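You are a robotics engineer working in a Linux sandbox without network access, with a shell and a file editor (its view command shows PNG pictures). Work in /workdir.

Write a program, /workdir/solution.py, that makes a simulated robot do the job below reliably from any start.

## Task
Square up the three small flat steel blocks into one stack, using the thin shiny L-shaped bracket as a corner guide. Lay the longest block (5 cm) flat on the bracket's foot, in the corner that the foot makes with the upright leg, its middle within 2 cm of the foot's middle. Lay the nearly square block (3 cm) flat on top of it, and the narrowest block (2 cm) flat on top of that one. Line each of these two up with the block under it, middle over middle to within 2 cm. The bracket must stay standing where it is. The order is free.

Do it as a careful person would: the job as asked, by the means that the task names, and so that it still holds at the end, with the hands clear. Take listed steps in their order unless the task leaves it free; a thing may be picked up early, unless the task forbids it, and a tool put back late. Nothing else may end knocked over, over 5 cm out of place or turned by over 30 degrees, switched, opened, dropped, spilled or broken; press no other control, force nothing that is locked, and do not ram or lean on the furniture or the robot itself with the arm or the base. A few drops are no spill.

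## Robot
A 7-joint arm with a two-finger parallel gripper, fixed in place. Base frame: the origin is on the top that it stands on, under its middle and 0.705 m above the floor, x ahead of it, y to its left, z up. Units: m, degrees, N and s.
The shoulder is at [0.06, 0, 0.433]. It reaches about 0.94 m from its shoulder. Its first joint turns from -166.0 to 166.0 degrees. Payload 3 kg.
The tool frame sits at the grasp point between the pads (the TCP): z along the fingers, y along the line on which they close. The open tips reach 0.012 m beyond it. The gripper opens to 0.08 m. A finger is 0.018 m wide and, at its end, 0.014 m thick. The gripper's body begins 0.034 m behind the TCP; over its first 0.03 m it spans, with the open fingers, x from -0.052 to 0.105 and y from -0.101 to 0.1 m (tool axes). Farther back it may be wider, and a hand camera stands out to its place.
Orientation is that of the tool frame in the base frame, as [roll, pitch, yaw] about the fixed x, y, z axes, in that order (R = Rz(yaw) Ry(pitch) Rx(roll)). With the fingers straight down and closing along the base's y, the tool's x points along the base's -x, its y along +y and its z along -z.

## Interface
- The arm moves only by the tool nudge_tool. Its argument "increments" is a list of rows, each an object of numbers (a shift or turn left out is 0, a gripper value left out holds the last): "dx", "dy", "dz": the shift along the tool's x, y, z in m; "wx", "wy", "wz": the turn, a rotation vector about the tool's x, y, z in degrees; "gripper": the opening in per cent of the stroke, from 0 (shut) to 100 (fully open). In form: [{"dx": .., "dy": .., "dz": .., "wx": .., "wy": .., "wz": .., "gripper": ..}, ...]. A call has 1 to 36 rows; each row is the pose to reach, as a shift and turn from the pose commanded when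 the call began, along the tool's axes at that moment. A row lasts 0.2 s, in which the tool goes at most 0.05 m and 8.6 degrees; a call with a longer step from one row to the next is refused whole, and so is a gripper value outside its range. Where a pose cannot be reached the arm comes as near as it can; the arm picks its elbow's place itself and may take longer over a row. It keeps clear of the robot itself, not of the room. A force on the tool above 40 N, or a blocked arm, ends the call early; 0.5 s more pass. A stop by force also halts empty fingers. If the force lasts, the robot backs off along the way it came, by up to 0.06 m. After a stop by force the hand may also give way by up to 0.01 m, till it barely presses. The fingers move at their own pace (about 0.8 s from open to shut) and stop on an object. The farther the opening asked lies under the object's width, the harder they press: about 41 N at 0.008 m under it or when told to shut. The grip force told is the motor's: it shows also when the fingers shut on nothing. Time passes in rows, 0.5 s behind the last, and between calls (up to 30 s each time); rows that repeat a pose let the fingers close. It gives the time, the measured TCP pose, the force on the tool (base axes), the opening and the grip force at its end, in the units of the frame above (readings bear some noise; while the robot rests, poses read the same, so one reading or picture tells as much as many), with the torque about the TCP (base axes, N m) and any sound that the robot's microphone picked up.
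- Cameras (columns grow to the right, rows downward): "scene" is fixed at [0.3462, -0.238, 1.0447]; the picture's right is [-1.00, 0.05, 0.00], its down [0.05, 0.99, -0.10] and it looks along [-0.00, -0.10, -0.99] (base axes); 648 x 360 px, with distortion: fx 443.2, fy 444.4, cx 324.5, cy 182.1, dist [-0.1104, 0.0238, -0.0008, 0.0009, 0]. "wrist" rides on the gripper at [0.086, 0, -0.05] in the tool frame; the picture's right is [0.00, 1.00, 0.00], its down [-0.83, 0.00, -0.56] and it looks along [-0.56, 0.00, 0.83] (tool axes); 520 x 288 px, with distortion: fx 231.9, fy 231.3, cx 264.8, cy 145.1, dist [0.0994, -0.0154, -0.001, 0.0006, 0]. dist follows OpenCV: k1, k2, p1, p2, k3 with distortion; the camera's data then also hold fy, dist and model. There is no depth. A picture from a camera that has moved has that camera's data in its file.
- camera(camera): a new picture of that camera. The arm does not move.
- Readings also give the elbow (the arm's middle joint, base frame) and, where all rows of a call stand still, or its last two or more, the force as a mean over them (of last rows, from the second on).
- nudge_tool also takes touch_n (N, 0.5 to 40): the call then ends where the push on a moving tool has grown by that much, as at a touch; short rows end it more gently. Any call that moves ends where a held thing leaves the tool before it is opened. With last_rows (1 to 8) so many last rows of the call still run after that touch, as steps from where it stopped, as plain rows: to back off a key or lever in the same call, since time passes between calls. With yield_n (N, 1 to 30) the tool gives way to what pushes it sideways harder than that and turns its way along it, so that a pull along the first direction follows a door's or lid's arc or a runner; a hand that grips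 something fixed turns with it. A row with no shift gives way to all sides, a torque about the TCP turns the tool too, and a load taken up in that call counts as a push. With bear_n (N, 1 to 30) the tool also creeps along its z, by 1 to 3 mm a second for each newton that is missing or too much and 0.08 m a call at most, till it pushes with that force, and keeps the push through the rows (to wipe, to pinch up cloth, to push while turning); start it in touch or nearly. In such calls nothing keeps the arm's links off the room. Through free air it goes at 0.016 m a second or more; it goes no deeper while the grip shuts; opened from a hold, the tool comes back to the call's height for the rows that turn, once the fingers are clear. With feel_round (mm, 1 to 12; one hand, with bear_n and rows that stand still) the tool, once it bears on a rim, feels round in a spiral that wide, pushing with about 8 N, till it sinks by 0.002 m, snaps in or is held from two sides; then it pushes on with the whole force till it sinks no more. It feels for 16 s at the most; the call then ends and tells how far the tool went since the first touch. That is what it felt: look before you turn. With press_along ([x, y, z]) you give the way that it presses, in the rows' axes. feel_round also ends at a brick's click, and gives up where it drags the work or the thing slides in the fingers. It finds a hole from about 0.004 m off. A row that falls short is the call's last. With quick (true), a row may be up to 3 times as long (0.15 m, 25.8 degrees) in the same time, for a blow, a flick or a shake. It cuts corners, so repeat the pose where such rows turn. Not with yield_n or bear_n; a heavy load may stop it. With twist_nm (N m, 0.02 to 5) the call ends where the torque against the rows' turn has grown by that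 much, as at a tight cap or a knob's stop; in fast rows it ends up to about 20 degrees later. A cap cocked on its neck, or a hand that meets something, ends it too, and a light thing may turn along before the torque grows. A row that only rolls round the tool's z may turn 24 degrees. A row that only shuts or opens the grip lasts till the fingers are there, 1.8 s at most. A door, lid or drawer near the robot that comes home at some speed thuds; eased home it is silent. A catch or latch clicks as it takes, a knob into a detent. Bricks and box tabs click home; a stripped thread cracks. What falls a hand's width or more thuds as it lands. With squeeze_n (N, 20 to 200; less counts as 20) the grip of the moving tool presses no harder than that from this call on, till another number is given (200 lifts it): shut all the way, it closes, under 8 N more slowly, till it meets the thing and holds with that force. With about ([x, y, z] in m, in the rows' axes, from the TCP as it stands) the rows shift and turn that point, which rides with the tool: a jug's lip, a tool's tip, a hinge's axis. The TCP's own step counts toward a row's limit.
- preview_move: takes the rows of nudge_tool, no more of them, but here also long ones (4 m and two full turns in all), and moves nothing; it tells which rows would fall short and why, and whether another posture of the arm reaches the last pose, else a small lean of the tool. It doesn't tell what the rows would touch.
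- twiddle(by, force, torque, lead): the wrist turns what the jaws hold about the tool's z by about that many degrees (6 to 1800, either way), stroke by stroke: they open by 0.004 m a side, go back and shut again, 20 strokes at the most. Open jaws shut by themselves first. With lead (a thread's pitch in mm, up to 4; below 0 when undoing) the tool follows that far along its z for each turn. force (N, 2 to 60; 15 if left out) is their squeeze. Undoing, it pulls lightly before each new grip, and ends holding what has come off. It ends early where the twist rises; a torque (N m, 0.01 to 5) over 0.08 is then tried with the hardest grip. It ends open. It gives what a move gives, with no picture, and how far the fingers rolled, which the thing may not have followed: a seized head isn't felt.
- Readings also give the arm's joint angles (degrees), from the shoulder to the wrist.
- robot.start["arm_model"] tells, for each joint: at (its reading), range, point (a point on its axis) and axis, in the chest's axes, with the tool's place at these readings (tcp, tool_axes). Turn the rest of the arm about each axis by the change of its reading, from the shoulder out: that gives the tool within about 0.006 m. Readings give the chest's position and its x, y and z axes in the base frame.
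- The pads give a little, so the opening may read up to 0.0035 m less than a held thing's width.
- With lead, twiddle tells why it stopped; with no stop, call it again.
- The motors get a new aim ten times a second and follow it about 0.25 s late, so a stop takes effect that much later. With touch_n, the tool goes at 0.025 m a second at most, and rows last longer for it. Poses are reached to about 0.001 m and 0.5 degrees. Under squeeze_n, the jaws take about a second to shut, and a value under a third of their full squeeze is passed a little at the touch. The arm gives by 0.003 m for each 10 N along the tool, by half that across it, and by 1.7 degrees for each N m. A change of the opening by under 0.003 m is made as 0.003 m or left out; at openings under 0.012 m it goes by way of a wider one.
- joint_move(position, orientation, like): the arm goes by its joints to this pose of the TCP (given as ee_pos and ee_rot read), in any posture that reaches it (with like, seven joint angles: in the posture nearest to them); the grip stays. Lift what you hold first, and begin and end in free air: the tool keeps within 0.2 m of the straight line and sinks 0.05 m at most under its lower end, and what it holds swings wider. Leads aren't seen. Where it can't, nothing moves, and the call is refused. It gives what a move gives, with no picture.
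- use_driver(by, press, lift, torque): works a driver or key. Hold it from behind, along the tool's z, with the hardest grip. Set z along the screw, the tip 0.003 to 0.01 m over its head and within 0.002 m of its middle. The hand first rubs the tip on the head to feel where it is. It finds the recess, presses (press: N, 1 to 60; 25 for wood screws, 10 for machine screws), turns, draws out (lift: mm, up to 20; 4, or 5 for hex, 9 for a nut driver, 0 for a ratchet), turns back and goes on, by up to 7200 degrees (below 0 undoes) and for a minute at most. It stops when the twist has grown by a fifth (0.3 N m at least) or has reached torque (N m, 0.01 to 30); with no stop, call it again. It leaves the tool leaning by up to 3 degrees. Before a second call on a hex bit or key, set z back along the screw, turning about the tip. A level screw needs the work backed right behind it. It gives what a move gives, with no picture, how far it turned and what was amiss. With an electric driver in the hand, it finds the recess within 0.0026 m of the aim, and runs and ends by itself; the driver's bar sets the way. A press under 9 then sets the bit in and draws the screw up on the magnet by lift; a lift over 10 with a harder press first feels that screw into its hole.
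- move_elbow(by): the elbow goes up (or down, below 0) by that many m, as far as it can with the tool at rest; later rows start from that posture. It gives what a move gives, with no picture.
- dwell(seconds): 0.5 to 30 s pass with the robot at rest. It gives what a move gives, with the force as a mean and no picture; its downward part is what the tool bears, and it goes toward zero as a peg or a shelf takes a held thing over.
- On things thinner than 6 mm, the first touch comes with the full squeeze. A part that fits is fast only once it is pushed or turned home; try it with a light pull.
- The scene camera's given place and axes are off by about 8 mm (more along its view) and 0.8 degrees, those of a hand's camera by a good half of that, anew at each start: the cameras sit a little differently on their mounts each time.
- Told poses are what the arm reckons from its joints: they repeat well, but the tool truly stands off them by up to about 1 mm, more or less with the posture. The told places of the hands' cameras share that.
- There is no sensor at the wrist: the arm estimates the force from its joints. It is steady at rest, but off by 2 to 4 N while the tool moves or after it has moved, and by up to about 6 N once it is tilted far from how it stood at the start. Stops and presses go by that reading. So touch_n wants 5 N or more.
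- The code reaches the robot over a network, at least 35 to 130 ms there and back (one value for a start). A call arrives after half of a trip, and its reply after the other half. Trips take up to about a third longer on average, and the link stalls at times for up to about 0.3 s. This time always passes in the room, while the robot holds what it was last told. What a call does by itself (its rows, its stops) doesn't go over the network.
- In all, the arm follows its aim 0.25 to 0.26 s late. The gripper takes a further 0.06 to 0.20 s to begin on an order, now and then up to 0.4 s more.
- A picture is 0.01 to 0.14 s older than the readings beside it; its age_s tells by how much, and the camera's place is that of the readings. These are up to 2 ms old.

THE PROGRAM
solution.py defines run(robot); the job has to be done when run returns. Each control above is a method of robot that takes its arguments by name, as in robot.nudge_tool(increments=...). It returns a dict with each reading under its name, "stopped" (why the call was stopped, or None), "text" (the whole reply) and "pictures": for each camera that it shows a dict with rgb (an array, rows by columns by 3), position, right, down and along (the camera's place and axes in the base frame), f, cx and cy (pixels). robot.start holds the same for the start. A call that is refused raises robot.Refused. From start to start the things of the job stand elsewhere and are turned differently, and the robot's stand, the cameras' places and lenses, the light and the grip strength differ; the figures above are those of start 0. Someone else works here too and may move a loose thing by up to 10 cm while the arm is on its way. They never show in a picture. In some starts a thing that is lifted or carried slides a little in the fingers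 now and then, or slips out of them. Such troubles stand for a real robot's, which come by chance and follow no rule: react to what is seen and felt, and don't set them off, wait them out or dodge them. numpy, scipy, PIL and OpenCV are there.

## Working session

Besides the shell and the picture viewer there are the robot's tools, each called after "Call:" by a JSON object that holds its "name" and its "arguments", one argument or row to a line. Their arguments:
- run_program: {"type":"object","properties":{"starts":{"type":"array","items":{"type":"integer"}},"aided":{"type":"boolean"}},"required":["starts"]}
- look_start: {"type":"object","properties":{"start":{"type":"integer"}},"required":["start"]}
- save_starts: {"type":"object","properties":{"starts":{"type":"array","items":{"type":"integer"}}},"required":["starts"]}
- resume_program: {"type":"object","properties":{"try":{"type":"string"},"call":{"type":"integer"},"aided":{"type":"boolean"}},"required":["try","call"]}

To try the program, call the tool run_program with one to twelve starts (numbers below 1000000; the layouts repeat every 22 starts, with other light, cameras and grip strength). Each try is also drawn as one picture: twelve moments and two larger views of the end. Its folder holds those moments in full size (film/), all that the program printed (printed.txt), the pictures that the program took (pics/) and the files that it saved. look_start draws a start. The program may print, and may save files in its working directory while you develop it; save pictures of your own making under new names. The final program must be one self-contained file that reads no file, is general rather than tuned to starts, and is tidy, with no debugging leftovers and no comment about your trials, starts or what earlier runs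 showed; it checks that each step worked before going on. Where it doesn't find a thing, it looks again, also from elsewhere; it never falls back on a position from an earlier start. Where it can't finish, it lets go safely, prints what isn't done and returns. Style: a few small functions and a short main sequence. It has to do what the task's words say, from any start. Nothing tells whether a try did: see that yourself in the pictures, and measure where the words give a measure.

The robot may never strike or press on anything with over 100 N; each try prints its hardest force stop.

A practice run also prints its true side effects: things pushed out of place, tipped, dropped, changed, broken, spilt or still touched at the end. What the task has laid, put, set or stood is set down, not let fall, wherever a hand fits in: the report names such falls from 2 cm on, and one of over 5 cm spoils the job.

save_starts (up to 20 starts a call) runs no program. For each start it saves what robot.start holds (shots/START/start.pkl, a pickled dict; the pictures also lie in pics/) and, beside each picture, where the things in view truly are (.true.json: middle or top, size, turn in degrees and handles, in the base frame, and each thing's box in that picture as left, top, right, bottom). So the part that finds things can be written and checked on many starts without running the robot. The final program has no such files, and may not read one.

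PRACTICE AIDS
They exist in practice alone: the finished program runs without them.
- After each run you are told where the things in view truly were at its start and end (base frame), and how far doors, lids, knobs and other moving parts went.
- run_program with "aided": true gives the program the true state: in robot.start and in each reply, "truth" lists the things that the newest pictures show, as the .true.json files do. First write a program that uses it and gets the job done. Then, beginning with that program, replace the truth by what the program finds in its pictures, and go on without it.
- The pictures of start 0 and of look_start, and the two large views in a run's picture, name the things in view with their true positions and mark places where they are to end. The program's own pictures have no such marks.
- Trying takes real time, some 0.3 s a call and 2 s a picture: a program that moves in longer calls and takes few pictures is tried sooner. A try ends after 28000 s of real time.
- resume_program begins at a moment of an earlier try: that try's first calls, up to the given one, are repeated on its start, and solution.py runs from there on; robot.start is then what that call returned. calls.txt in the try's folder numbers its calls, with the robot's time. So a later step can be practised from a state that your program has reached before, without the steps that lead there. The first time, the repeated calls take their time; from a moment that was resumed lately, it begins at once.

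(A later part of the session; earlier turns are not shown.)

```bash
cd /workdir/dev && ls && cat build.sh && wc -l p1_motion.py p2_vision.py p3_job.py debug_tail.py sabotage_tail.py
```

```text
build.sh
debug_tail.py
kin.py
lib.py
marks.pkl
mont.py
mounts.pkl
old
p1_motion.py
p2_vision.py
p3_job.py
rows.pkl
sabotage_tail.py
sub.py
t1.py
t10.py
t11.py
t12.py
t13.py
t14.py
t15.py
t16.py
t17.py
t18.py
t19.py
t2.py
t20.py
t21.py
t22.py
t23.py
t24.py
t25.py
t26.py
t27.py
t28.py
t29.py
t3.py
t4.py
t5.py
t6.py
t7.py
t8.py
t9.py
v1.py
v2.py
#!/bin/bash
cd /workdir/dev; cat p1_motion.py p2_vision.py p3_job.py > ../solution.py
[ "$1" = final ] || cat debug_tail.py >> ../solution.py
[ -n "$1" -a "$1" != final ] && sed "s/__KINDS__/'$1'.split(',')/" sabotage_tail.py >> ../solution.py
python3 -m py_compile ../solution.py; rm -rf ../__pycache__; wc -l ../solution.py
  217 p1_motion.py
  250 p2_vision.py
  446 p3_job.py
   54 debug_tail.py
   65 sabotage_tail.py
 1032 total
```

```bash
cd /workdir/dev && cat p1_motion.py
```

```text
"""Stacks three steel blocks in the corner of an angle bracket. Units: m, degrees, N."""
import contextlib
import copy
import itertools
from collections import Counter, namedtuple

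import cv2
import numpy as np
from scipy import ndimage
from scipy.spatial.transform import Rotation

SHEET, WIDTH, THICK = 0.0025, 0.035, 0.009  # the bracket's sheet; the blocks' width and thickness
HOVER, HIGH, CLEAR = 0.125, 0.19, 0.25  # tool heights: for carrying, for wide looks, above all that stands about


# ---------------------------------------------------------------- geometry

def frame(position, axes=np.eye(3)):
    pose = np.zeros(np.shape(position)[:-1] + (4, 4))
    pose[..., :3, :3], pose[..., :3, 3], pose[..., 3, 3] = axes, position, 1
    return pose


def screw(motion):
    """Poses from shifts and rotation vectors."""
    axes = Rotation.from_rotvec(motion[..., 3:].reshape(-1, 3)).as_matrix()
    return frame(motion[..., :3], axes.reshape(motion.shape[:-1] + (3, 3)))


def shift(x=0.0, y=0.0, z=0.0):
    return frame([x, y, z])


def turn(axis, degrees):
    return frame([0, 0, 0], Rotation.from_euler(axis, degrees, degrees=True).as_matrix())


def tool_pose(position, heading, lean):
    """Fingers down, camera side toward heading; a positive lean raises the camera."""
    return frame(position) @ turn("z", heading) @ turn("x", 180) @ turn("y", lean)


def heading_of(pose):
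    return np.degrees(np.arctan2(pose[..., 0, 1], -pose[..., 1, 1]))


def yaw_of(pose):
    return np.degrees(np.arctan2(pose[..., 1, 0], pose[..., 0, 0]))


def apart(a, b):
    return np.linalg.norm((a - b)[..., :2, 3], axis=-1)


def at_height(pose, z):
    pose = pose.copy()
    pose[..., 2, 3] = z
    return pose


def apply(pose, points):
    return points @ np.swapaxes(pose[..., :3, :3], -1, -2) + pose[..., None, :3, 3]


def gap_to(boxes, points):
    """For each set of points, the least distance to the boxes."""
    return np.min([np.linalg.norm(points - np.clip(points, *box), axis=-1).min(-1) for box in boxes], 0)


def wrap(degrees, period=360):
    return (degrees + period / 2) % period - period / 2


def read_pose(reply):
    return frame(reply["ee_pos"], Rotation.from_euler("xyz", reply["ee_rot"], degrees=True).as_matrix())


# ---------------------------------------------------------------- arm

class Setback(Exception):
    """A step did not go as planned."""


class Chain:
    """Kinematics of the arm, for many postures at once."""

    def __init__(self, start):
        model = start["arm_model"]
        self.at = np.radians(model["at"])
        self.low, self.high = np.radians(model["range"]).T + [[0.04], [-0.04]]
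        self.point = np.array(model["point"]) + start["chest position"]
        self.axis = np.array(model["axis"]) / np.linalg.norm(model["axis"], axis=1)[:, None]
        self.home = frame(np.add(model["tcp"], start["chest position"]), read_pose(start)[:3, :3])

    def forward(self, joints):
        """Tool poses, and the axis and a point of each joint."""
        pose, axes, points = np.tile(np.eye(4), (len(joints), 1, 1)), [], []
        for angle, axis, point in zip((joints - self.at).T, self.axis, self.point):
            axes.append(pose[:, :3, :3] @ axis)
            points.append(pose[:, :3, :3] @ point + pose[:, :3, 3])
            pose[:, :3, :3] = pose[:, :3, :3] @ Rotation.from_rotvec(angle[:, None] * axis).as_matrix()
            pose[:, :3, 3] = points[-1] - pose[:, :3, :3] @ point
        return pose @ self.home, np.stack(axes, 1), np.stack(points, 1)

    def azimuth(self, poses):
        return np.degrees(np.arctan2(poses[..., 1, 3] - self.point[0, 1], poses[..., 0, 3] - self.point[0, 0]))

    def solve(self, poses, joints, weight=0.15, tidy=40):
        """Postures near the given ones that come closest to the poses, and the error that is left."""
        for step in range(tidy + 20):
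            now, axes, points = self.forward(joints)
            twist = Rotation.from_matrix(poses[:, :3, :3] @ now[:, :3, :3].transpose(0, 2, 1)).as_rotvec()
            error = np.c_[poses[:, :3, 3] - now[:, :3, 3], weight * twist]
            jacobian = np.concatenate([np.cross(axes, now[:, None, :3, 3] - points), weight * axes], 2)
            room = np.clip(np.minimum(joints - self.low, self.high - joints) / 0.2, 0.02, 1)
            weighted, jacobian = jacobian * room[..., None], jacobian.transpose(0, 2, 1)
            inverse = weighted @ np.linalg.inv(jacobian @ weighted + 5e-5 * np.eye(6))
            pull = 0.3 * (np.clip(joints, self.low + 0.2, self.high - 0.2) - joints)
            pull = (pull - joints * [0, 0, 0.15, 0, 0.08, 0, 0])[..., None] * (step < tidy)
            move = (pull + inverse @ (error[..., None] - jacobian @ pull))[..., 0]
            joints = np.clip(joints + move / np.maximum(1, np.abs(move).max(1) / 0.25)[:, None], self.low, self.high)
        return joints, np.linalg.norm(error, axis=1)

    def postures(self, poses):
        """Elbow-up postures for the poses, and whether each one is reached."""
        joints = np.tile([0.0, 35, 0, 115, 0, 30, 0], (len(poses), 1))
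        joints[:, 0] = self.azimuth(poses)
        joints[:, 6] = wrap(joints[:, 0] - heading_of(poses) + 225) - 45
        joints, error = self.solve(poses, np.clip(np.radians(joints), self.low + 0.1, self.high - 0.1))
        return joints, (error < 5e-4) & (np.abs(joints[:, 2]) < 1)

    def path(self, first, last):
        """Postures from first to last that keep the tool on a straight line and its closing line level."""
        seeds = np.linspace(first, last, 41)
        loose = self.forward(seeds)[0]
        headings, leans = np.unwrap(heading_of(loose), period=360), np.degrees(np.arcsin(loose[:, 2, 0]))
        line = [np.linspace(values[0], values[-1], 41) for values in (loose[:, :3, 3], headings, leans)]
        joints, _ = self.solve(np.array([tool_pose(*stop) for stop in zip(*line)]), seeds, 0.01, 0)
        stops = [0]
        for end in range(2, 41):
            shortcut = self.forward(np.linspace(joints[stops[-1]], joints[end], end - stops[-1] + 1))[0]
            stray = shortcut[:, :3, 3] - line[0][stops[-1]:end + 1]
            if stray[:, 2].min() < -0.006 or np.abs(stray).max() > 0.02:
                stops.append(end - 1)
        return joints[stops[1:]]


class Arm:
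    """Moves the arm, keeps its commanded pose and raises a Setback when a move is cut short."""

    def __init__(self, robot):
        self.robot, self.chain = robot, Chain(robot.start)
        self.reply, self.pose = robot.start, read_pose(robot.start)
        self.aim, self.failed, self.held = self.pose, [], 0

    def fail(self, reason):
        """A Setback that also counts against the pose last aimed at."""
        self.failed.append(self.aim)
        return Setback(reason)

    def reluctance(self, poses):
        """A cost for poses that are like those which did not work out."""
        return sum((apart(poses, pose) < 0.03) * (2 * (poses[:, :3, 0] @ pose[:3, 0] > 0.97)
                                                  + (np.abs(poses[:, :3, 1] @ pose[:3, 1]) > 0.99))
                   for pose in self.failed)

    def call(self, control, goal, **arguments):
        try:
            self.reply = control(**arguments)
        except self.robot.Refused as refusal:
            raise self.fail(f"a move was refused: {refusal}") from None
        self.pose = read_pose(self.reply)
        if self.reply["width"] < self.held - 0.004 or self.held and "left the tool" in (self.reply["stopped"] or ""):
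            self.held = 0
            raise Setback("a block slipped out of the fingers")
        if self.reply["stopped"]:
            raise Setback(self.reply["stopped"])
        if np.linalg.norm((self.pose - goal)[:3, 3]) > 0.004:
            raise self.fail("the arm fell short")
        self.pose = goal

    def glide(self, goal, speed=0.1, **options):
        """A straight move."""
        self.aim, change = goal, np.linalg.inv(self.pose) @ goal
        change = np.r_[change[:3, 3], Rotation.from_matrix(change[:3, :3]).as_rotvec(degrees=True)]
        count = int(min(35, 1 + max(np.linalg.norm(change[:3]) / (0.2 * speed), np.linalg.norm(change[3:]) / 5)))
        rows = [dict(zip(("dx", "dy", "dz", "wx", "wy", "wz"), (change * min(1, row / count)).tolist()))
                for row in range(1, count + 2)]
        self.call(self.robot.nudge_tool, goal, increments=rows, **options)

    def grip(self, opening):
        self.held = 0
        self.call(self.robot.nudge_tool, self.pose, increments=[{"gripper": min(100, opening / 0.0008)}])

    def lower(self, goal, speed, force):
        """A straight move that ends at a touch; tells whether it did."""
        try:
            self.glide(goal, speed, touch_n=force)
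        except Setback:
            if "force" not in (self.reply["stopped"] or ""):
                raise
            return True
        return False

    def rise(self, height=HOVER):
        if self.pose[2, 3] < height - 0.005:
            self.glide(at_height(self.pose, height))

    def travel(self, goal):
        """Goes over the things, in short joint moves, to a pose in free air."""
        self.rise()
        self.aim, posture = goal, self.chain.postures(goal[None])[0][0]
        between = self.chain.path(np.radians(self.reply["joint angles"]), posture)
        for like in [*between, posture]:
            stop = goal if like is posture else self.chain.forward(like[None])[0][0]
            self.call(self.robot.joint_move, stop, position=stop[:3, 3].tolist(), like=np.degrees(like).tolist(),
                      orientation=Rotation.from_matrix(stop[:3, :3]).as_euler("xyz", degrees=True).tolist())
```

```bash
cd /workdir/dev && cat p2_vision.py
```

```text
# ---------------------------------------------------------------- vision

class Shape:
    """A solid made of boxes (lowest and highest corner), with points along its edges."""

    def __init__(self, name, *boxes):
        self.name, self.boxes = name, np.array(boxes)
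        self.corners = [np.array(list(itertools.product(*box.T))) for box in self.boxes]
        self.edges = np.array([(a, b) for box in self.corners for a, b in itertools.combinations(box, 2)
                               if np.count_nonzero(b - a) == 1 and np.linalg.norm(b - a) > 0.005])
        rows = []
        for a, b in self.edges:
            length = np.linalg.norm(b - a)
            rows += [(a + (b - a) * at / length, (b - a) / length)
                     for at in np.linspace(0.003, length - 0.003, int(length / 0.003))]
        self.points, self.tangents = np.array(rows).transpose(1, 0, 2)

    def crossing(self, eye, points, margin):
        """How far along the rays from the eye to the points they enter the solid; inf where they miss it."""
        first = np.inf
        for low, high in self.boxes:
            with np.errstate(divide="ignore", invalid="ignore"):
                a, b = (low - margin - eye) / (points - eye), (high + margin - eye) / (points - eye)
            enter, leave = np.minimum(a, b).max(-1), np.maximum(a, b).min(-1)
            first = np.minimum(first, np.where(enter < leave, enter, np.inf))
        return first


BRACKET = Shape("bracket", [[-0.03, -0.02, 0], [0.03, 0.02, SHEET]], [[-0.03, -0.02, 0], [SHEET - 0.03, 0.02, 0.06]])
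BLOCKS = [Shape(f"{length * 100:.0f} cm block", [[-length / 2, -WIDTH / 2, 0], [length / 2, WIDTH / 2, THICK]])
          for length in (0.05, 0.03, 0.02)]
TOPS = {block: Shape("top face", block.boxes[0] + [[0, 0, THICK - 0.0006], [0, 0, 0]]) for block in BLOCKS}
SEATS = [shift(SHEET - 0.005, 0, SHEET + level * THICK) for level in range(3)]  # in the bracket's frame
STACKS = [Shape("stack", *BRACKET.boxes, *(block.boxes[0] + seat[:3, 3] for block, seat in zip(BLOCKS[:count], SEATS)))
          for count in range(4)]
FLIPS = np.array([np.eye(4), turn("z", 180)])
SIDES = np.array([np.eye(4), shift(z=THICK) @ turn("x", 180)])  # a block as it is, and turned over
FLAT = np.array([0.01, 0.01, 0, 0, 0, 0.3])  # how far a fit may shift and turn (radians) a thing that lies flat
FREE = np.array([0.01, 0.01, 0.01, 0.2, 0.2, 0.3])
Sighting = namedtuple("Sighting", "shape pose trust shown")


class View:
    """A picture, its camera and its sharp edges. Pixels are complex numbers: column + 1j * row."""

    def __init__(self, picture, mount=np.eye(4)):
        self.rgb, self.lens = picture["rgb"], np.array(picture["dist"], float)
        self.matrix = np.array([[picture["f"], 0, picture["cx"]], [0, picture["fy"], picture["cy"]], [0, 0, 1]])
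        axes = np.array([picture[axis] for axis in ("right", "down", "along")]).T
        self.pose = frame(picture["position"], Rotation.from_matrix(axes).as_matrix()) @ mount
        self.tone = cv2.GaussianBlur(np.log(self.rgb.astype(np.float32) + 30), (0, 0), 0.7)
        fields = [((cv2.Scharr(tone, -1, 1, 0) + 1j * cv2.Scharr(tone, -1, 0, 1)) ** 2).mean(2) / 32 ** 2
                  for tone in (self.tone, self.tone - cv2.GaussianBlur(self.tone, (0, 0), 3))]
        self.strength = np.sqrt(np.minimum(*np.abs(fields)))
        self.doubled = np.exp(1j * np.angle(fields[1])).astype(np.complex64)
        self.floor = 0.004 + 2 * np.median(self.strength)
        self.known = np.pad(np.ones(np.subtract(self.strength.shape, 6), bool), 3)
        self.bare = self.bare_surface()
        gray = np.uint8(113 * (self.tone.mean(2) - np.log(30)))
        lines = cv2.createLineSegmentDetector(0, 1.0, 0.6, 1.0).detect(gray)[0]
        self.lines = np.reshape([] if lines is None else lines, (-1, 2, 2)) @ [1, 1j]

    def bare_surface(self):
        """The wide, plain and light parts of the picture: table and floor."""
        smooth = cv2.GaussianBlur(self.rgb, (0, 0), 1.5) + 5.0
        light, red = smooth.sum(2) / np.percentile(smooth.sum(2), 75), np.log(smooth[..., 0] / smooth[..., 1])
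        plain = (light > 0.4) & (red < np.median(red[light > 0.8]) + 0.2)
        labels, _ = ndimage.label(plain & ~ndimage.binary_dilation(self.strength > 1.5 * self.floor, np.ones((3, 3))))
        wide = np.uint8((np.bincount(labels.ravel()) > 1500)[labels] & (labels > 0))
        return cv2.morphologyEx(wide, cv2.MORPH_CLOSE, cv2.getStructuringElement(cv2.MORPH_ELLIPSE, (9, 9)))

    def project(self, points):
        """Pixels of points given in the camera's frame."""
        flat = (points[..., 0] + 1j * points[..., 1]) / np.maximum(points[..., 2], 0.01)
        square = np.minimum(np.abs(flat) ** 2, 2.5)
        k1, k2, p1, p2 = self.lens[:4]
        flat = flat * (1 + k1 * square + k2 * square ** 2) + 2 * square * (p2 + 1j * p1) + flat ** 2 * (p2 - 1j * p1)
        (fx, _, cx), (_, fy, cy) = self.matrix[:2]
        return fx * flat.real + cx + 1j * (fy * flat.imag + cy)

    def ground(self, pixels, z):
        """Where the rays through the pixels come down to a height."""
        flat = cv2.undistortPoints(np.c_[pixels.real, pixels.imag][:, None], self.matrix, self.lens)[:, 0]
        rays = np.c_[flat, np.ones(len(flat))] @ self.pose[:3, :3].T
        return self.pose[:3, 3] + rays * ((z - self.pose[2, 3]) / np.minimum(rays[:, 2], -0.01))[:, None]

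    @staticmethod
    def read(image, pixels, order=0):
        return ndimage.map_coordinates(image, [pixels.imag, pixels.real], order=order)

    def silhouette(self, pose, parts, grow=0):
        """The mask of convex parts, each given by its corners."""
        mask = np.zeros(self.known.shape, np.uint8)
        for pixels in self.project(apply(np.linalg.inv(self.pose) @ pose, np.array(parts))):
            cv2.fillConvexPoly(mask, cv2.convexHull(np.int32(np.c_[pixels.real, pixels.imag].round())), 1)
        return cv2.dilate(mask, np.ones((2 * grow + 1, 2 * grow + 1))) > 0

    def without(self, pose, parts, grow=2):
        """The view with what the parts cover left out."""
        view = copy.copy(self)
        view.known = self.known & ~self.silhouette(pose, parts, grow)
        return view

    def outline(self, shape, poses, step=1):
        """Pixels and normals of a shape's edge points at poses in the camera's frame, and what each point counts."""
        points, tangents = shape.points[::step], shape.tangents[::step]
        pixels = self.project(apply(poses, points))
        along = self.project(apply(poses, points + 1e-4 * tangents)) - pixels
        depth = shape.crossing(np.linalg.inv(poses)[:, None, :3, 3], points, -2e-4)
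        length = np.abs(along) / np.abs(along).max(1, keepdims=True)
        return pixels, 1j * np.exp(1j * np.angle(along)), length * np.select([depth > 9, depth > 1], [1, 0.3])

    def nearest_edges(self, pixels, normals, reach):
        """The offset along each normal of the best edge of that direction, and its merit from 0 to 1."""
        offsets = np.arange(-reach - 0.5, reach + 0.6, 0.5)
        spots = pixels[..., None] + normals[..., None] * offsets
        profile = self.read(self.strength, spots, 1)
        before, peak, after = profile[..., :-2], profile[..., 1:-1], profile[..., 2:]
        agree = (self.read(self.doubled, spots[..., 1:-1]) * normals[..., None].conj() ** 2).real
        merit = (peak >= np.maximum(before, after)) * np.clip(4 * agree - 2.4, 0, 1)
        merit = merit * np.clip(peak / self.floor - 0.7, 0, 1)
        best = (merit * peak ** 0.3 * np.exp(-(offsets[1:-1] / reach) ** 2)).argmax(-1)[..., None]
        exact = offsets[1:-1] + 0.25 * (after - before) / np.maximum(2 * peak - before - after, 1e-6)
        return np.take_along_axis(exact, best, -1)[..., 0], np.take_along_axis(merit, best, -1)[..., 0]

    def guesses(self, shape, rest=np.eye(4)):
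        """Poses, level with the resting one, that lay an edge of the shape on a line of the picture, the best first."""
        lines = self.lines[(np.abs(self.lines @ [1, -1]) > 6) & self.read(self.known, self.lines.mean(1))]
        found, folds, edges = [np.zeros((1, 3))], 2 if shape in BLOCKS else 1, apply(rest, shape.edges)
        for a, b in edges[np.isclose(edges[:, 0, 2], edges[:, 1, 2]) & (len(lines) > 0)]:
            p, q = (self.ground(lines.ravel(), a[2]) @ [1, 1j, 0]).reshape(-1, 2).T
            a, b = a @ [1, 1j, 0], b @ [1, 1j, 0]
            fits = (np.abs(q - p) > 0.25 * abs(b - a)) & (np.abs(q - p) < abs(b - a) + 0.008)
            for p, q in ((p[fits], q[fits]), (q[fits], p[fits])):
                spin = np.exp(1j * np.angle((q - p) / (b - a)))
                for part in (0, 0.5, 1):
                    centre = p + part * (q - p) - spin * (a + part * (b - a))
                    found.append(np.c_[centre.real, centre.imag, np.angle(spin ** folds) / folds])
        found = np.concatenate(found)
        found = found[np.unique(np.round(found / [0.002, 0.002, 0.05]), axis=0, return_index=True)[1]]
        poses = screw(found @ np.eye(6)[[0, 1, 5]]) @ rest
        pixels, normals, weights = self.outline(shape, np.linalg.inv(self.pose) @ poses, 2)
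        field = ndimage.gaussian_filter(self.doubled * np.clip(self.strength / self.floor - 0.7, 0, 1), 1.2)
        agree = np.clip(2 * (self.read(field * self.known, pixels) * normals.conj() ** 2).real, -0.5, 1)
        return poses[np.argsort(-(agree * weights).sum(1) / weights.sum(1))]


def fit(shape, views, poses, spread, mount_spread=np.zeros(6), reaches=(5, 4, 3, 2, 2)):
    """Moves each pose, and the camera on its mount, within the spreads till the outline lies on the edges."""
    spread = np.r_[spread, mount_spread]
    probes = np.r_[np.zeros((1, 12)), 0.01 * np.diag(spread)[spread > 0]]
    state, unit = np.zeros((len(poses), len(probes) - 1)), np.eye(len(probes) - 1)
    for reach in reaches:
        motion = 100 * state @ probes[1:] + probes[:, None]
        matrix, vector = unit, -state
        for view in views:
            seen = np.linalg.inv(view.pose @ screw(motion[..., 6:])) @ poses @ screw(motion[..., :6])
            pixels, normals, weights = view.outline(shape, seen[0])
            offsets, merit = view.nearest_edges(pixels, normals, reach)
            slopes = 100 * ((view.project(apply(seen[1:], shape.points)) - pixels) * normals.conj()).real
            weights = 0.2 * weights * merit * view.read(view.known, pixels) / (1 + (2 * offsets / reach) ** 2)
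            matrix = matrix + np.einsum("inp,jnp->nij", slopes * weights, slopes)
            vector = vector + np.einsum("inp,np->ni", slopes * weights, offsets)
        state = state + np.linalg.solve(matrix, vector[..., None])[..., 0]
    motion = 100 * state @ probes[1:]
    return poses @ screw(motion[:, :6]), screw(motion[:, 6:])


def rate(shape, views, poses, mounts=np.eye(4)):
    """The share of the outline that lies on edges, the share of it that is in view, and the length of that."""
    found = shown = whole = 0
    for view in views:
        pixels, normals, weights = view.outline(shape, np.linalg.inv(view.pose @ mounts) @ poses)
        visible, merit = weights * view.read(view.known, pixels), view.nearest_edges(pixels, normals, 1.5)[1]
        found, shown, whole = found + (merit * visible).sum(1), shown + visible.sum(1), whole + weights.sum(1)
    return found / (len(views) + shown), shown / whole, shown


def refit(shape, views, pose, reach, spread=FLAT, mount_spread=np.zeros(6), **options):
    """The best founded pose within reach of the given one, its support, and the camera's shift on its mount."""
    steps = [np.arange(-far, far + 1e-6, 0.004) for far in reach]
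    starts = pose @ np.array([shift(x, y) for x, y in itertools.product(*steps)])
    poses, mounts = fit(shape, views, starts, spread, mount_spread, **options)
    support = rate(shape, views, poses, mounts)[0]
    best = np.argmax(support - 10 * apart(poses, pose))
    return poses[best], support[best], mounts[best]


def distinct(poses, count):
    kept = []
    for pose in poses[:20 * count]:
        if len(kept) < count and all(apart(pose, other) > 0.005 or pose[:2, 0] @ other[:2, 0] < 0.98 for other in kept):
            kept.append(pose)
    return np.reshape(kept, (-1, 4, 4))


def sightings(view, shapes, slack=0.0, count=25):
    """The things that a picture shows on the table; where outlines overlap, the best founded one counts."""
    rivals = []
    for shape in shapes:
        poses, _ = fit(shape, [view], distinct(view.guesses(shape), count), FLAT + [0, 0, slack, 0, 0, 0])
        for pose, support, shown, length in zip(poses, *rate(shape, [view], poses)):
            if support > 0.55 and shown > 0.5:
                ring = view.silhouette(pose, shape.corners, 12) & ~view.silhouette(pose, shape.corners, 5)
                bare = (view.bare * view.known)[ring].sum() / (1 + view.known[ring].sum())
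                trust = support - 0.3 * (1 - bare) - (bare < 0.5)
                rivals.append(((support - 0.5) * length * bare, Sighting(shape, pose, trust, shown)))
    found, taken = [], np.zeros(view.known.shape, bool)
    for _, rival in sorted(rivals, key=lambda rival: -rival[0]):
        mask = view.silhouette(rival.pose, rival.shape.corners)
        if rival.trust > 0.4 and taken[mask].mean() < 0.4:
            found.append(rival._replace(pose=at_height(rival.pose, 0)))
            taken |= mask
    return found


def locate(block, views, spot, solids):
    """The best founded pose of a block near a spot, however it lies beside or on the solids, and its support."""
    heights = {0, 0.005, *(round(apply(pose, shape.corners[-1])[:, 2].max(), 3) for shape, pose in solids.items())}
    rests = [shift(z=height) for height in heights if height < 0.04]
    rests += [shift(0, THICK / 2, WIDTH / 2) @ turn("x", 90), shift(-THICK / 2, 0, block.boxes[0, 1, 0]) @ turn("y", 90)]
    starts = [view.guesses(block, rest) for view in views for rest in rests]
    starts = np.concatenate([distinct(poses[apart(poses, shift(*spot)) < 0.09], 5) for poses in starts])
    poses, _ = fit(block, views, np.r_[starts, [shift(*spot)]], FREE, reaches=(7, 5, 4, 3, 2, 2))
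    support, shown, _ = rate(block, views, poses)
    core = apply(poses, 0.5 * (block.points + [0, 0, THICK / 2]))
    for shape, pose in solids.items():
        support[gap_to(shape.boxes, apply(np.linalg.inv(pose), core)) == 0] = 0
    support[(core[..., 2].min(1) < 0) | (shown < 0.4)] = 0
    pose = max(poses[support.argmax()] @ SIDES, key=lambda side: side[2, 2])
    if np.abs(apply(pose, block.corners[0][::2])[:, 2]).max() < 0.002:
        pose = shift(*pose[:2, 3]) @ turn("z", yaw_of(pose))
    return pose, support.max()


def number_shown(views, pose):
    """Above 0 where a block's top face shows its engraved number, below 0 where it shows none."""
    x, y = np.mgrid[-0.004:0.004:17j, -0.012:0.012:49j].reshape(2, -1)
    evidence = 0
    for view in views:
        seen = np.linalg.inv(view.pose) @ pose
        pixels = view.project(apply(seen, np.c_[x, y, np.full(len(x), THICK)]))
        facing = -seen[:3, 2] @ seen[:3, 3] / np.linalg.norm(seen[:3, 3])
        if facing > 0.25 and view.read(view.known, pixels).all():
            detail = np.abs(view.read(cv2.Laplacian(view.tone.mean(2), -1), pixels, 1)) + 1e-4
            contrast = np.log(detail[np.abs(y) < 0.005].mean() / detail[np.abs(y) > 0.008].mean())
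            evidence += facing * np.clip(contrast - facing * 0.7, -0.5, 0.5)
    return evidence
```

```bash
cd /workdir/dev && cat p3_job.py
```

```text
# ---------------------------------------------------------------- the hand

Grasp = namedtuple("Grasp", "hold entry rest span cost")
FINGER = Shape("finger", [[-0.009, 0, -0.012], [0.009, 0.014, 0.012]], [[-0.011, 0.004, -0.034], [0.011, 0.027, -0.012]])
PALM = Shape("palm", [[-0.022, -0.101, -0.07], [0.022, 0.101, -0.034]], [[-0.032, -0.101, -0.15], [0.032, 0.101, -0.07]],
             [[-0.052, -0.017, -0.08], [-0.022, 0.017, -0.042]], [[0.022, -0.015, -0.095], [0.106, 0.015, -0.05]])
SKIN = np.array([*itertools.product((-0.025, 0.025), np.linspace(-0.11, 0.11, 9), [-0.032]),
                 *itertools.product((-0.045, 0.045), (-0.11, -0.04, 0.04, 0.11), (-0.075, -0.11)),
                 *itertools.product((-0.06, 0.11), (-0.02, 0.02), [-0.042]),
                 *itertools.product([0], (-0.05, -0.03, 0.03, 0.05), [0.008])])  # points just outside the hand
PLINTH = np.array([[[-0.2, -0.16, 0], [0.143, 0.216, 0.1]]])  # the arm keeps its hand out of this box about its foot


def grasps(block, upturned):
    """Ways to grasp a block: the tool in its frame once shut and before, the pose to set it on the table in (as
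    flat as the hand can lean, or on edge as a step to turn it over), the width held, and how odd the way is."""
    rows, offsets = [], {0: 0, -0.2: 0.3, 0.2: 0.3, -0.48: 5, 0.48: 5}
    kinds = [(SIDES[0], 0, 0)] + upturned * [(SIDES[1], 85, 0), (SIDES[1], 0, 12)]
    for (side, swing, extra), across, lean, offset, skew in itertools.product(
            kinds, (0, 1), range(-80, 81, 10), offsets, (0, -15, 15)):
        length, span = 2 * block.boxes[0, 1, [across, 1 - across]]
        tips = 0.012 * np.cos(np.radians(lean)) + 0.009 * abs(np.sin(np.radians(lean)))
        hold = side @ turn("z", 90 * across) @ tool_pose([offset * length, 0, tips + 0.001], 0, lean)
        entry = frame(hold[:3, 3], (turn("z", skew) @ hold)[:3, :3])
        final = lean - np.copysign(swing, lean) if swing else np.clip(lean, -30, 40)
        rest = tool_pose([0, 0, 0], 0, final) @ np.linalg.inv(hold)
        corners = apply(rest, block.corners[0])
        rest = shift(*-corners.mean(0)[:2], -corners[:, 2].min()) @ rest
        cost = (max(abs(lean), abs(final)) - 20) ** 2 / 400 + 0.7 * (lean < 0) + offsets[offset] + 0.1 * abs(skew)
        if apply(rest @ hold, np.concatenate(PALM.corners))[:, 2].min() > 0.003:
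            rows.append((hold, entry, rest, span, cost + across + extra))
    return Grasp(*map(np.array, zip(*rows)))


def clutter(views, points):
    """From 0 to 1: how steadily the pictures show something other than a bare surface at the points."""
    shown = covered = np.zeros(points.shape[:-1])
    for view in views:
        pixels = view.project(apply(np.linalg.inv(view.pose), points))
        known = view.read(view.known, pixels)
        shown, covered = shown + known, covered + known * (1 - view.read(view.bare, pixels))
    return ((covered + 0.2) / (shown + 0.5)) ** 4


# ---------------------------------------------------------------- looking

class Bench:
    """Finds the things with the cameras and keeps track of where they are."""

    def __init__(self, arm):
        self.arm, self.views, self.mount = arm, [], None
        self.places, self.traces, self.table = {}, {}, [np.zeros(2)]
        self.limits, self.disturbed = dict.fromkeys(BLOCKS, 0.002), False
        self.tumbled, self.inspections = set(), Counter()
        self.eye = np.linalg.inv(arm.pose) @ View(arm.robot.start["pictures"]["wrist"]).pose

    def seat(self, block):
        return self.places[BRACKET] @ SEATS[BLOCKS.index(block)]

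    def lies_well(self, block):
        if block not in self.places or BRACKET not in self.places:
            return False
        offsets = apply(self.places[block] @ FLIPS - self.seat(block), block.corners[0])
        return np.linalg.norm(offsets, axis=2).max(1).min() < self.limits[block]

    def stacked(self):
        return list(itertools.takewhile(self.lies_well, BLOCKS))

    def height(self, block):
        """How far a block is raised from lying flat on the table, in steps of 2 mm."""
        return max(0, round(((self.places[block] @ shift(z=THICK / 2))[2, 3] - THICK / 2) / 0.002))

    def lose(self, shape):
        self.traces[shape] = self.places.pop(shape)[:2, 3]

    def release(self, block, pose, flat):
        """Notes where a block has left the hand; unless it was laid flat, it may have ended up in any stance."""
        self.places[block] = pose
        self.tumbled.discard(block)
        if not flat:
            self.tumbled.add(block)
            self.lose(block)

    def photograph(self):
        picture = self.arm.robot.camera(camera="wrist")["pictures"]["wrist"]
        view = View(picture, np.eye(4) if self.mount is None else self.mount)
        finger = np.concatenate(FINGER.corners) + [0, self.arm.reply["width"] / 2, 0]
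        return view.without(self.arm.pose, [finger, finger * [1, -1, 1]], 5)

    def look_at(self, spot, height, heading):
        """A picture of a spot on the table, with the hand as near to the heading as the arm allows."""
        turns, leans = np.array(list(itertools.product(range(-180, 180, 20), (0, 20, 35, -15)))).T
        poses = np.array([tool_pose([0, 0, height], heading + extra, lean) for extra, lean in zip(turns, leans)])
        eyes = poses @ self.eye
        poses[:, :2, 3] = spot - eyes[:, :2, 3] + eyes[:, :2, 2] * (eyes[:, 2, 3] / eyes[:, 2, 2])[:, None]
        reached = self.arm.chain.postures(poses)[1]
        if not reached.any():
            raise Setback("a spot is out of the camera's reach")
        cost = np.abs(turns) + 1.5 * np.abs(leans - 5) + 30 * self.arm.reluctance(poses)
        self.arm.travel(poses[reached][cost[reached].argmin()])
        return self.photograph()

    def circle(self, sides):
        """Pictures of the bracket from several sides, each aimed at a spot in its frame."""
        bracket = self.places[BRACKET]
        return [self.look_at((bracket @ shift(*aim))[:2, 3], HOVER, yaw_of(bracket) + side) for side, aim in sides]

    def past_leg(self, view):
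        return view.without(self.places[BRACKET], BRACKET.corners[1:])

    def note(self, view):
        """Takes in the things that a picture shows on the table."""
        slack, loose = 0.004 * (self.mount is None), BLOCKS[len(self.stacked()):]
        if BRACKET not in self.places:
            self.believe(view, [seen for seen in sightings(view, [BRACKET, *loose], slack) if seen.shape is BRACKET])
        for shape, pose in self.places.items():
            if shape is BRACKET or self.height(shape) > 0:
                view = view.without(pose, shape.corners)
        self.believe(view, sightings(view, loose, slack))
        self.keep(view)

    def believe(self, view, found):
        """Clear sightings become places, doubtful ones traces to follow up."""
        for shape in {seen.shape: None for seen in found}:
            seen = max((seen for seen in found if seen.shape is shape), key=lambda seen: seen.trust + seen.shown)
            x, y, depth = (np.linalg.inv(view.pose) @ seen.pose)[:3, 3]
            rivals = [other for other, pose in self.places.items() if other is not shape and apart(pose, seen.pose) < 0.02]
            clear = seen.trust > 0.66 and seen.shown > 0.9 and np.hypot(x, y) < 0.75 * depth < 0.3
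            if clear and BRACKET not in rivals and (shape is BRACKET or not self.tumbled):
                for other in rivals:
                    self.lose(other)
                self.places[shape] = seen.pose
            elif seen.trust > 0.6 and not rivals and shape not in self.places and depth < 0.5:
                self.traces.setdefault(shape, seen.pose[:2, 3])

    def keep(self, view):
        """Keeps a picture as evidence of what else stands on the table."""
        for shape, pose in self.places.items():
            view = view.without(pose, shape.corners, 8)
        self.views.append(view)

    def follow(self, shape):
        """Looks at a thing's trace, from one side after another, until it is found."""
        spot, heading, views = self.traces.pop(shape), heading_of(self.arm.pose), []
        for side in (0,) if self.mount is None else (0, 90, 180, 270):
            views.append(self.look_at(spot, HOVER if side else HIGH, heading + side))
            self.note(views[-1])
            if shape in self.places:
                return
        if len(views) > 1 and BRACKET in self.places:
            self.inspect(shape, [self.past_leg(view) for view in views], spot)

    def inspect(self, block, views, spot):
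        """Finds how a block has come to lie, and on which side its number is."""
        pose, support = locate(block, views, spot, self.places)
        if support > 0.6:
            self.inspections[block] += 1
            if self.inspections[block] < 8:
                pose = max(pose @ SIDES, key=lambda side: number_shown(views, side) + 0.1 * side[2, 2])
            self.places[block] = pose
            self.tumbled = self.tumbled - {block} if pose[2, 2] > 0.999 else self.tumbled | {block}

    def likely_spots(self):
        """Spots and heights to look from: what the scene camera suggests, then ever wider around the known things."""
        scene = View(self.arm.robot.camera(camera="scene")["pictures"]["scene"])
        hints = sorted(sightings(scene, [BRACKET, *BLOCKS], count=100), key=lambda seen: -seen.trust)
        for rank, seen in enumerate(hints):
            if seen.trust > 0.55 and all(apart(seen.pose, pose) > 0.03 for pose in self.places.values()):
                yield seen.pose[:2, 3], HIGH if rank < 2 else CLEAR
        anchors = self.table[1:] + [pose[:2, 3] for pose in self.places.values() or [seen.pose for seen in hints[:3]]]
        grid = np.mgrid[-0.9:0.9:0.13, -0.9:0.9:0.13].reshape(2, -1).T
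        distance = np.linalg.norm(grid[:, None] - np.reshape(anchors, (-1, 2)), axis=2).min(1, initial=1)
        for spot in grid[np.argsort(distance)[:(distance < 0.2).sum()]]:
            yield spot, HIGH

    def find(self, shapes):
        """Follows the traces and looks at one likely spot after another; tells whether the things were found."""
        spots, followed, heading = self.likely_spots(), [], heading_of(self.arm.pose)
        while missing := [shape for shape in shapes if shape not in self.places]:
            shape = next((shape for shape in missing if shape in self.traces), None)
            with contextlib.suppress(Setback):
                if shape and sum(np.linalg.norm(spot - self.traces[shape]) < 0.03 for spot in followed) > 1:
                    del self.traces[shape]
                elif shape:
                    followed.append(self.traces[shape])
                    self.follow(shape)
                elif look := next(spots, None):
                    self.note(self.look_at(*look, heading))
                    heading += 110 * all(shape not in self.places for shape in missing)
                else:
                    return False
        return True

    def place_bracket(self, pose, support):
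        if support < 0.55:
            for shape in [BRACKET, *self.stacked()]:
                self.lose(shape)
            raise Setback("the bracket is not where it was")
        self.places[BRACKET] = pose

    def calibrate(self):
        """Finds how the wrist camera sits on its mount, and the bracket's exact place, from all four sides."""
        views = self.circle([(0, (0, 0.05)), (90, (0.05, 0)), (180, (0, 0.05)), (270, (0.05, 0))])
        pose, support, mount = refit(BRACKET, views, self.places[BRACKET], (0.008, 0.008), FLAT,
                                     [0.004] * 3 + [0.008] * 3, reaches=(16, 13, 10, 8, 6, 4, 3, 2, 2))
        self.place_bracket(pose, support)
        self.mount = mount
        for view in self.views + views:
            view.pose = view.pose @ mount
        for view in views:
            self.note(view)
        self.table += [pose[:2, 3] for pose in self.places.values()]

    def review(self):
        """Looks from all sides whether the bracket and the blocks on it are where they are thought to be."""
        stacked, covered = self.stacked(), False
        views = self.circle([(180, (0.03, 0)), (90, (0.02, 0)), (0, (0, 0)), (270, (0.02, 0))])
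        self.place_bracket(*refit(STACKS[len(stacked)], views, self.places[BRACKET], (0.008, 0.008))[:2])
        views = [self.past_leg(view) for view in views]
        for block in reversed(stacked):
            pose, support, _ = refit(TOPS[block], views, self.places[block], (0.012, 0.008))
            if support > 0.64:
                self.places[block], covered = pose, True
                views = [view.without(pose, block.corners) for view in views]
            elif not covered:
                self.release(block, self.places[block], False)
        self.limits.update(dict.fromkeys(self.stacked(), 0.015))
        self.disturbed = False

    def survey(self):
        """Brings the places up to date; tells whether a block is due and at hand."""
        self.find([BRACKET, *BLOCKS] if self.mount is None else [BRACKET])
        if BRACKET not in self.places:
            return False
        if self.mount is None:
            self.calibrate()
        if self.disturbed:
            self.review()
        while loose := BLOCKS[len(self.stacked()):]:
            if loose[0] in self.places and self.height(loose[0]) == 0:
                self.lose(loose[0])
            if not self.find([block for block in loose if block is loose[0] or block in self.traces]):
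                return loose[0] in self.places
            if not self.lies_well(loose[0]):
                return True
        return False

    def confirm(self, block):
        """Makes sure that a block is still where it was, and places it more exactly."""
        view = self.photograph()
        pose, support, _ = refit(block, [self.past_leg(view)], self.places[block], (0.004, 0.004))
        if support < 0.5:
            self.lose(block)
            raise self.arm.fail(f"the {block.name} is not where it was")
        if self.height(block) == 0:
            self.places[block] = pose
        self.keep(view)


# ---------------------------------------------------------------- handling

class Stacker:
    """Picks the blocks up and lays them down."""

    def __init__(self, arm, bench):
        self.arm, self.bench, self.block, self.grasp = arm, bench, None, None

    def hazard(self, poses, opening, block):
        """How risky tool poses are; infinite where the arm cannot take them or would meet a known thing."""
        palm, opening = apply(poses, np.concatenate(PALM.corners)), np.broadcast_to(opening, poses.shape[:-2])
        tips = apply(poses, FINGER.corners[0] * [1, 0, 1])[..., 2].min(-1) - np.abs(poses[..., 2, 1]) * opening / 2
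        free = (gap_to(PLINTH, palm) > 0) & (palm[..., 2].min(-1) > 0.003) & (tips > -0.002)
        risk = np.full(free.shape, np.inf)
        if free.any():
            risk[free] = self.risk(poses[free], opening[free, None], block)
        return risk

    def risk(self, poses, opening, block):
        chain = self.arm.chain
        (low, reached), (high, above) = chain.postures(poses), chain.postures(at_height(poses, HOVER))
        _, axes, joints = chain.forward(low)
        forearm = np.stack([joints[:, 5] + along * (joints[:, 3] - joints[:, 5]) + aside * axes[:, 5]
                            for along in (0, 0.2) for aside in (-0.07, 0, 0.07)], 1)
        things = np.concatenate([[[0, 0, 1]]] + [apply(pose, other.points) for other, pose in self.bench.places.items()
                                                 if other is not block])
        things = things[things[:, 2] > poses[:, 2, 3].min() - 0.0125]
        local = apply(np.linalg.inv(poses), things)
        folded = np.dstack([local[..., 0], np.abs(local[..., 1]) - opening / 2, local[..., 2]])
        gap = np.min([gap_to(PALM.boxes, local), gap_to(FINGER.boxes, folded), forearm[..., 2].min(1) - 0.06,
                      np.linalg.norm(forearm[:, :, None] - things, axis=3).min((1, 2)) - 0.065], 0)
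        under = np.concatenate([apply(poses, SKIN), forearm - [0, 0, 0.06]], 1)
        risk = (clutter(self.bench.views, under) * np.interp(under[..., 2], [0.02, 0.06, 0.13], [6, 2, 0])).sum(1)
        risk += 10 * np.clip(1 - gap / 0.018, 0, 1) ** 2 + 20 * np.abs(poses[:, 2, 1]) + self.arm.reluctance(poses)
        risk += np.clip(1 - np.minimum(low - chain.low, chain.high - low).min(1) / 0.1, 0, 1)
        return np.where(reached & above & (np.abs(low - high).max(1) < 1) & (gap > 0.003), risk, np.inf)

    def free_spots(self, block):
        """Poses on bare table, between the places where things have lain."""
        table = np.array(self.bench.table)
        spots = [0.8 * (a + part * (b - a)) + 0.2 * table.mean(0)
                 for a, b in itertools.combinations(table, 2) for part in (0.25, 0.5, 0.75, 1)]
        spots = [shift(*spot) for spot in np.unique(np.round(np.divide(spots, 0.04)), axis=0) * 0.04]
        return np.array([spot @ turn("z", yaw) for spot in spots for yaw in range(0, 360, 30)
                         if all(apart(spot, pose) > 0.075 for other, pose in self.bench.places.items()
                                if other is not block)])

    def plan(self, block, aside):
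        """The grasp and the pose to lay a block down in: its seat, or a spot from where it can be grasped anew."""
        starts, ends = self.bench.places[block] @ FLIPS, self.bench.seat(block) @ FLIPS
        ways = grasps(block, bool(starts[0, 2, 2] < -0.7))
        take = ways.cost + self.hazard(starts[:, None] @ ways.entry, ways.span + 0.024, block)
        put = self.hazard(ends[:, None] @ ways.hold, ways.span + 0.012, block)
        direct, last = take.min(0) + put.min(0), ways.cost + put.min(0)
        way, cost = direct.argmin(), np.inf if aside else direct.min()
        end, least = ends[put[:, way].argmin()], take.min() + (0 if aside else last.min() + 2)
        if cost > least:
            spots, first = self.free_spots(block), take.min(0).argmin()
            stop = self.hazard(spots @ ways.rest[first] @ ways.hold[first], ways.span[first] + 0.012, block)
            again = self.hazard(spots @ FLIPS[:, None] @ ways.hold[last.argmin()], WIDTH + 0.024, block).min(0)
            detour = least + stop + again + apart(spots, starts[0])
            if detour.min() < cost:
                way, cost, end = first, detour.min(), spots[detour.argmin()] @ ways.rest[first]
        if np.isinf(cost):
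            self.bench.lose(block)
            raise Setback(f"there is no way to move the {block.name}")
        self.bench.places[block] = starts[take[:, way].argmin()]
        return Grasp(*(values[way] for values in ways)), end

    def pick(self, block, grasp):
        arm, bench = self.arm, self.bench
        arm.grip(grasp.span + 0.024)
        arm.travel(at_height(bench.places[block] @ grasp.entry, HOVER))
        for clearance in (0.03, 0.005):
            bench.confirm(block)
            tool = bench.places[block] @ grasp.entry
            arm.glide(at_height(tool, arm.pose[2, 3]))
            if arm.lower(shift(z=clearance) @ tool, 0.025, 8):
                bench.disturbed = True
                raise arm.fail(f"the hand met something on its way to the {block.name}")
        arm.lower(tool, 0.005, 6)
        bench.lose(block)
        bench.disturbed = True
        arm.grip(0)
        if abs(arm.reply["width"] - grasp.span) > 0.004:
            bench.tumbled.add(block)
            raise arm.fail(f"the fingers missed the {block.name}")
        self.block, self.grasp, arm.held = block, grasp, arm.reply["width"]
        arm.rise()

    def back(self, pose, distance):
        """The pose moved away from the bracket's leg."""
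        return frame(distance * self.bench.places[BRACKET][:3, 0]) @ pose

    def check_load(self, end):
        """From just short of the bracket: sees how the block sits in the fingers and that the bracket is there."""
        arm, bench = self.arm, self.bench
        arm.travel(at_height(self.back(end, 0.03) @ self.grasp.hold, HOVER))
        view = bench.photograph()
        pose, support, _ = refit(TOPS[self.block], [view], arm.pose @ np.linalg.inv(self.grasp.hold), (0.016, 0),
                                 [0.004, 0, 0.001, 0, 0, 0])
        if support < 0.55:
            raise arm.fail(f"the {self.block.name} does not sit well in the fingers")
        self.grasp = self.grasp._replace(hold=np.linalg.inv(pose) @ arm.pose)
        views, stack = [view.without(pose, self.block.corners, 4)], STACKS[len(bench.stacked())]
        if rate(stack, views, bench.places[BRACKET][None])[1][0] > 0.3:
            bench.place_bracket(bench.places[BRACKET], refit(stack, views, bench.places[BRACKET], (0, 0))[1] + 0.1)

    def set_down(self, end, run_in=0.0):
        """Lowers the held block short of its pose, eases it there, and lets go once it is felt to rest."""
        arm, tool = self.arm, end @ self.grasp.hold
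        short = self.back(tool, run_in) if run_in else tool
        (arm.glide if run_in else arm.travel)(at_height(short, HOVER))
        touched = arm.lower(shift(z=0.005) @ short, 0.025, 8)
        if arm.pose[2, 3] > tool[2, 3] + 0.01:
            raise arm.fail(f"the {self.block.name} met something on its way down")
        arm.glide(at_height(tool, arm.pose[2, 3] + 0.002 * touched), 0.015)
        if not arm.lower(shift(z=-0.005) @ tool, 0.005, 6):
            raise arm.fail(f"nothing bears the {self.block.name}")
        self.bench.release(self.block, end, end[2, 2] > 0.999)
        self.block = None
        arm.grip(self.grasp.span + 0.012)
        arm.rise()

    def move_next(self):
        """Moves the block that is due toward its seat, or clears away what lies in its way."""
        bench = self.bench
        due, *later = BLOCKS[len(bench.stacked()):]
        in_way = [block for block in later if block in bench.places
                  and (bench.height(block) > 0 or apart(bench.places[block], bench.seat(due)) < 0.055)]
        block = max([*in_way, due], key=bench.height)
        grasp, end = self.plan(block, bool(in_way))
        self.pick(block, grasp)
        if apart(end, bench.seat(block)) > 0.001:
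            return self.set_down(end)
        self.check_load(end)
        self.set_down(self.back(end, 0.0005), 0.008)
        bench.limits[block] = min(0.015, bench.limits[block] + 0.004)

    def free_hand(self):
        """Puts down what the hand still holds, and leaves it open above the things."""
        arm, bench = self.arm, self.bench
        if self.block and not arm.held:
            bench.release(self.block, arm.pose, False)
            self.block = None
        if self.block:
            spots = self.free_spots(self.block) @ self.grasp.rest
            cost = self.hazard(spots @ self.grasp.hold, self.grasp.span + 0.012, self.block)
            self.set_down(spots[np.argmin(cost + 5 * apart(spots, shift(*bench.traces[self.block])))])
        if arm.pose[2, 3] < 0.07:
            arm.grip(max(arm.reply["width"] + 0.012, WIDTH + 0.024))
        arm.rise()
        arm.grip(0.08)

    def withdraw(self):
        """Lets go safely, whatever has happened, and lifts the hand clear."""
        for _ in range(3):
            with contextlib.suppress(Setback):
                self.free_hand()
                return self.arm.rise(HIGH)
        with contextlib.suppress(Setback):
            if self.block:
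                self.arm.lower(at_height(self.arm.pose, 0), 0.02, 6)
            self.arm.grip(0.08)
            self.arm.rise(HIGH)


def run(robot):
    arm = Arm(robot)
    bench = Bench(arm)
    stacker, setbacks = Stacker(arm, bench), Counter()
    for _ in range(30):
        try:
            stacker.free_hand()
            if not bench.survey():
                break
            stacker.move_next()
        except Setback as setback:
            print(f"Setback: {setback}")
            setbacks[str(setback)] += 1
            if setbacks[str(setback)] > 9:
                break
    stacker.withdraw()
    for block in BLOCKS[len(bench.stacked()):]:
        print(f"Not done: the {block.name} is not on the stack.")
```

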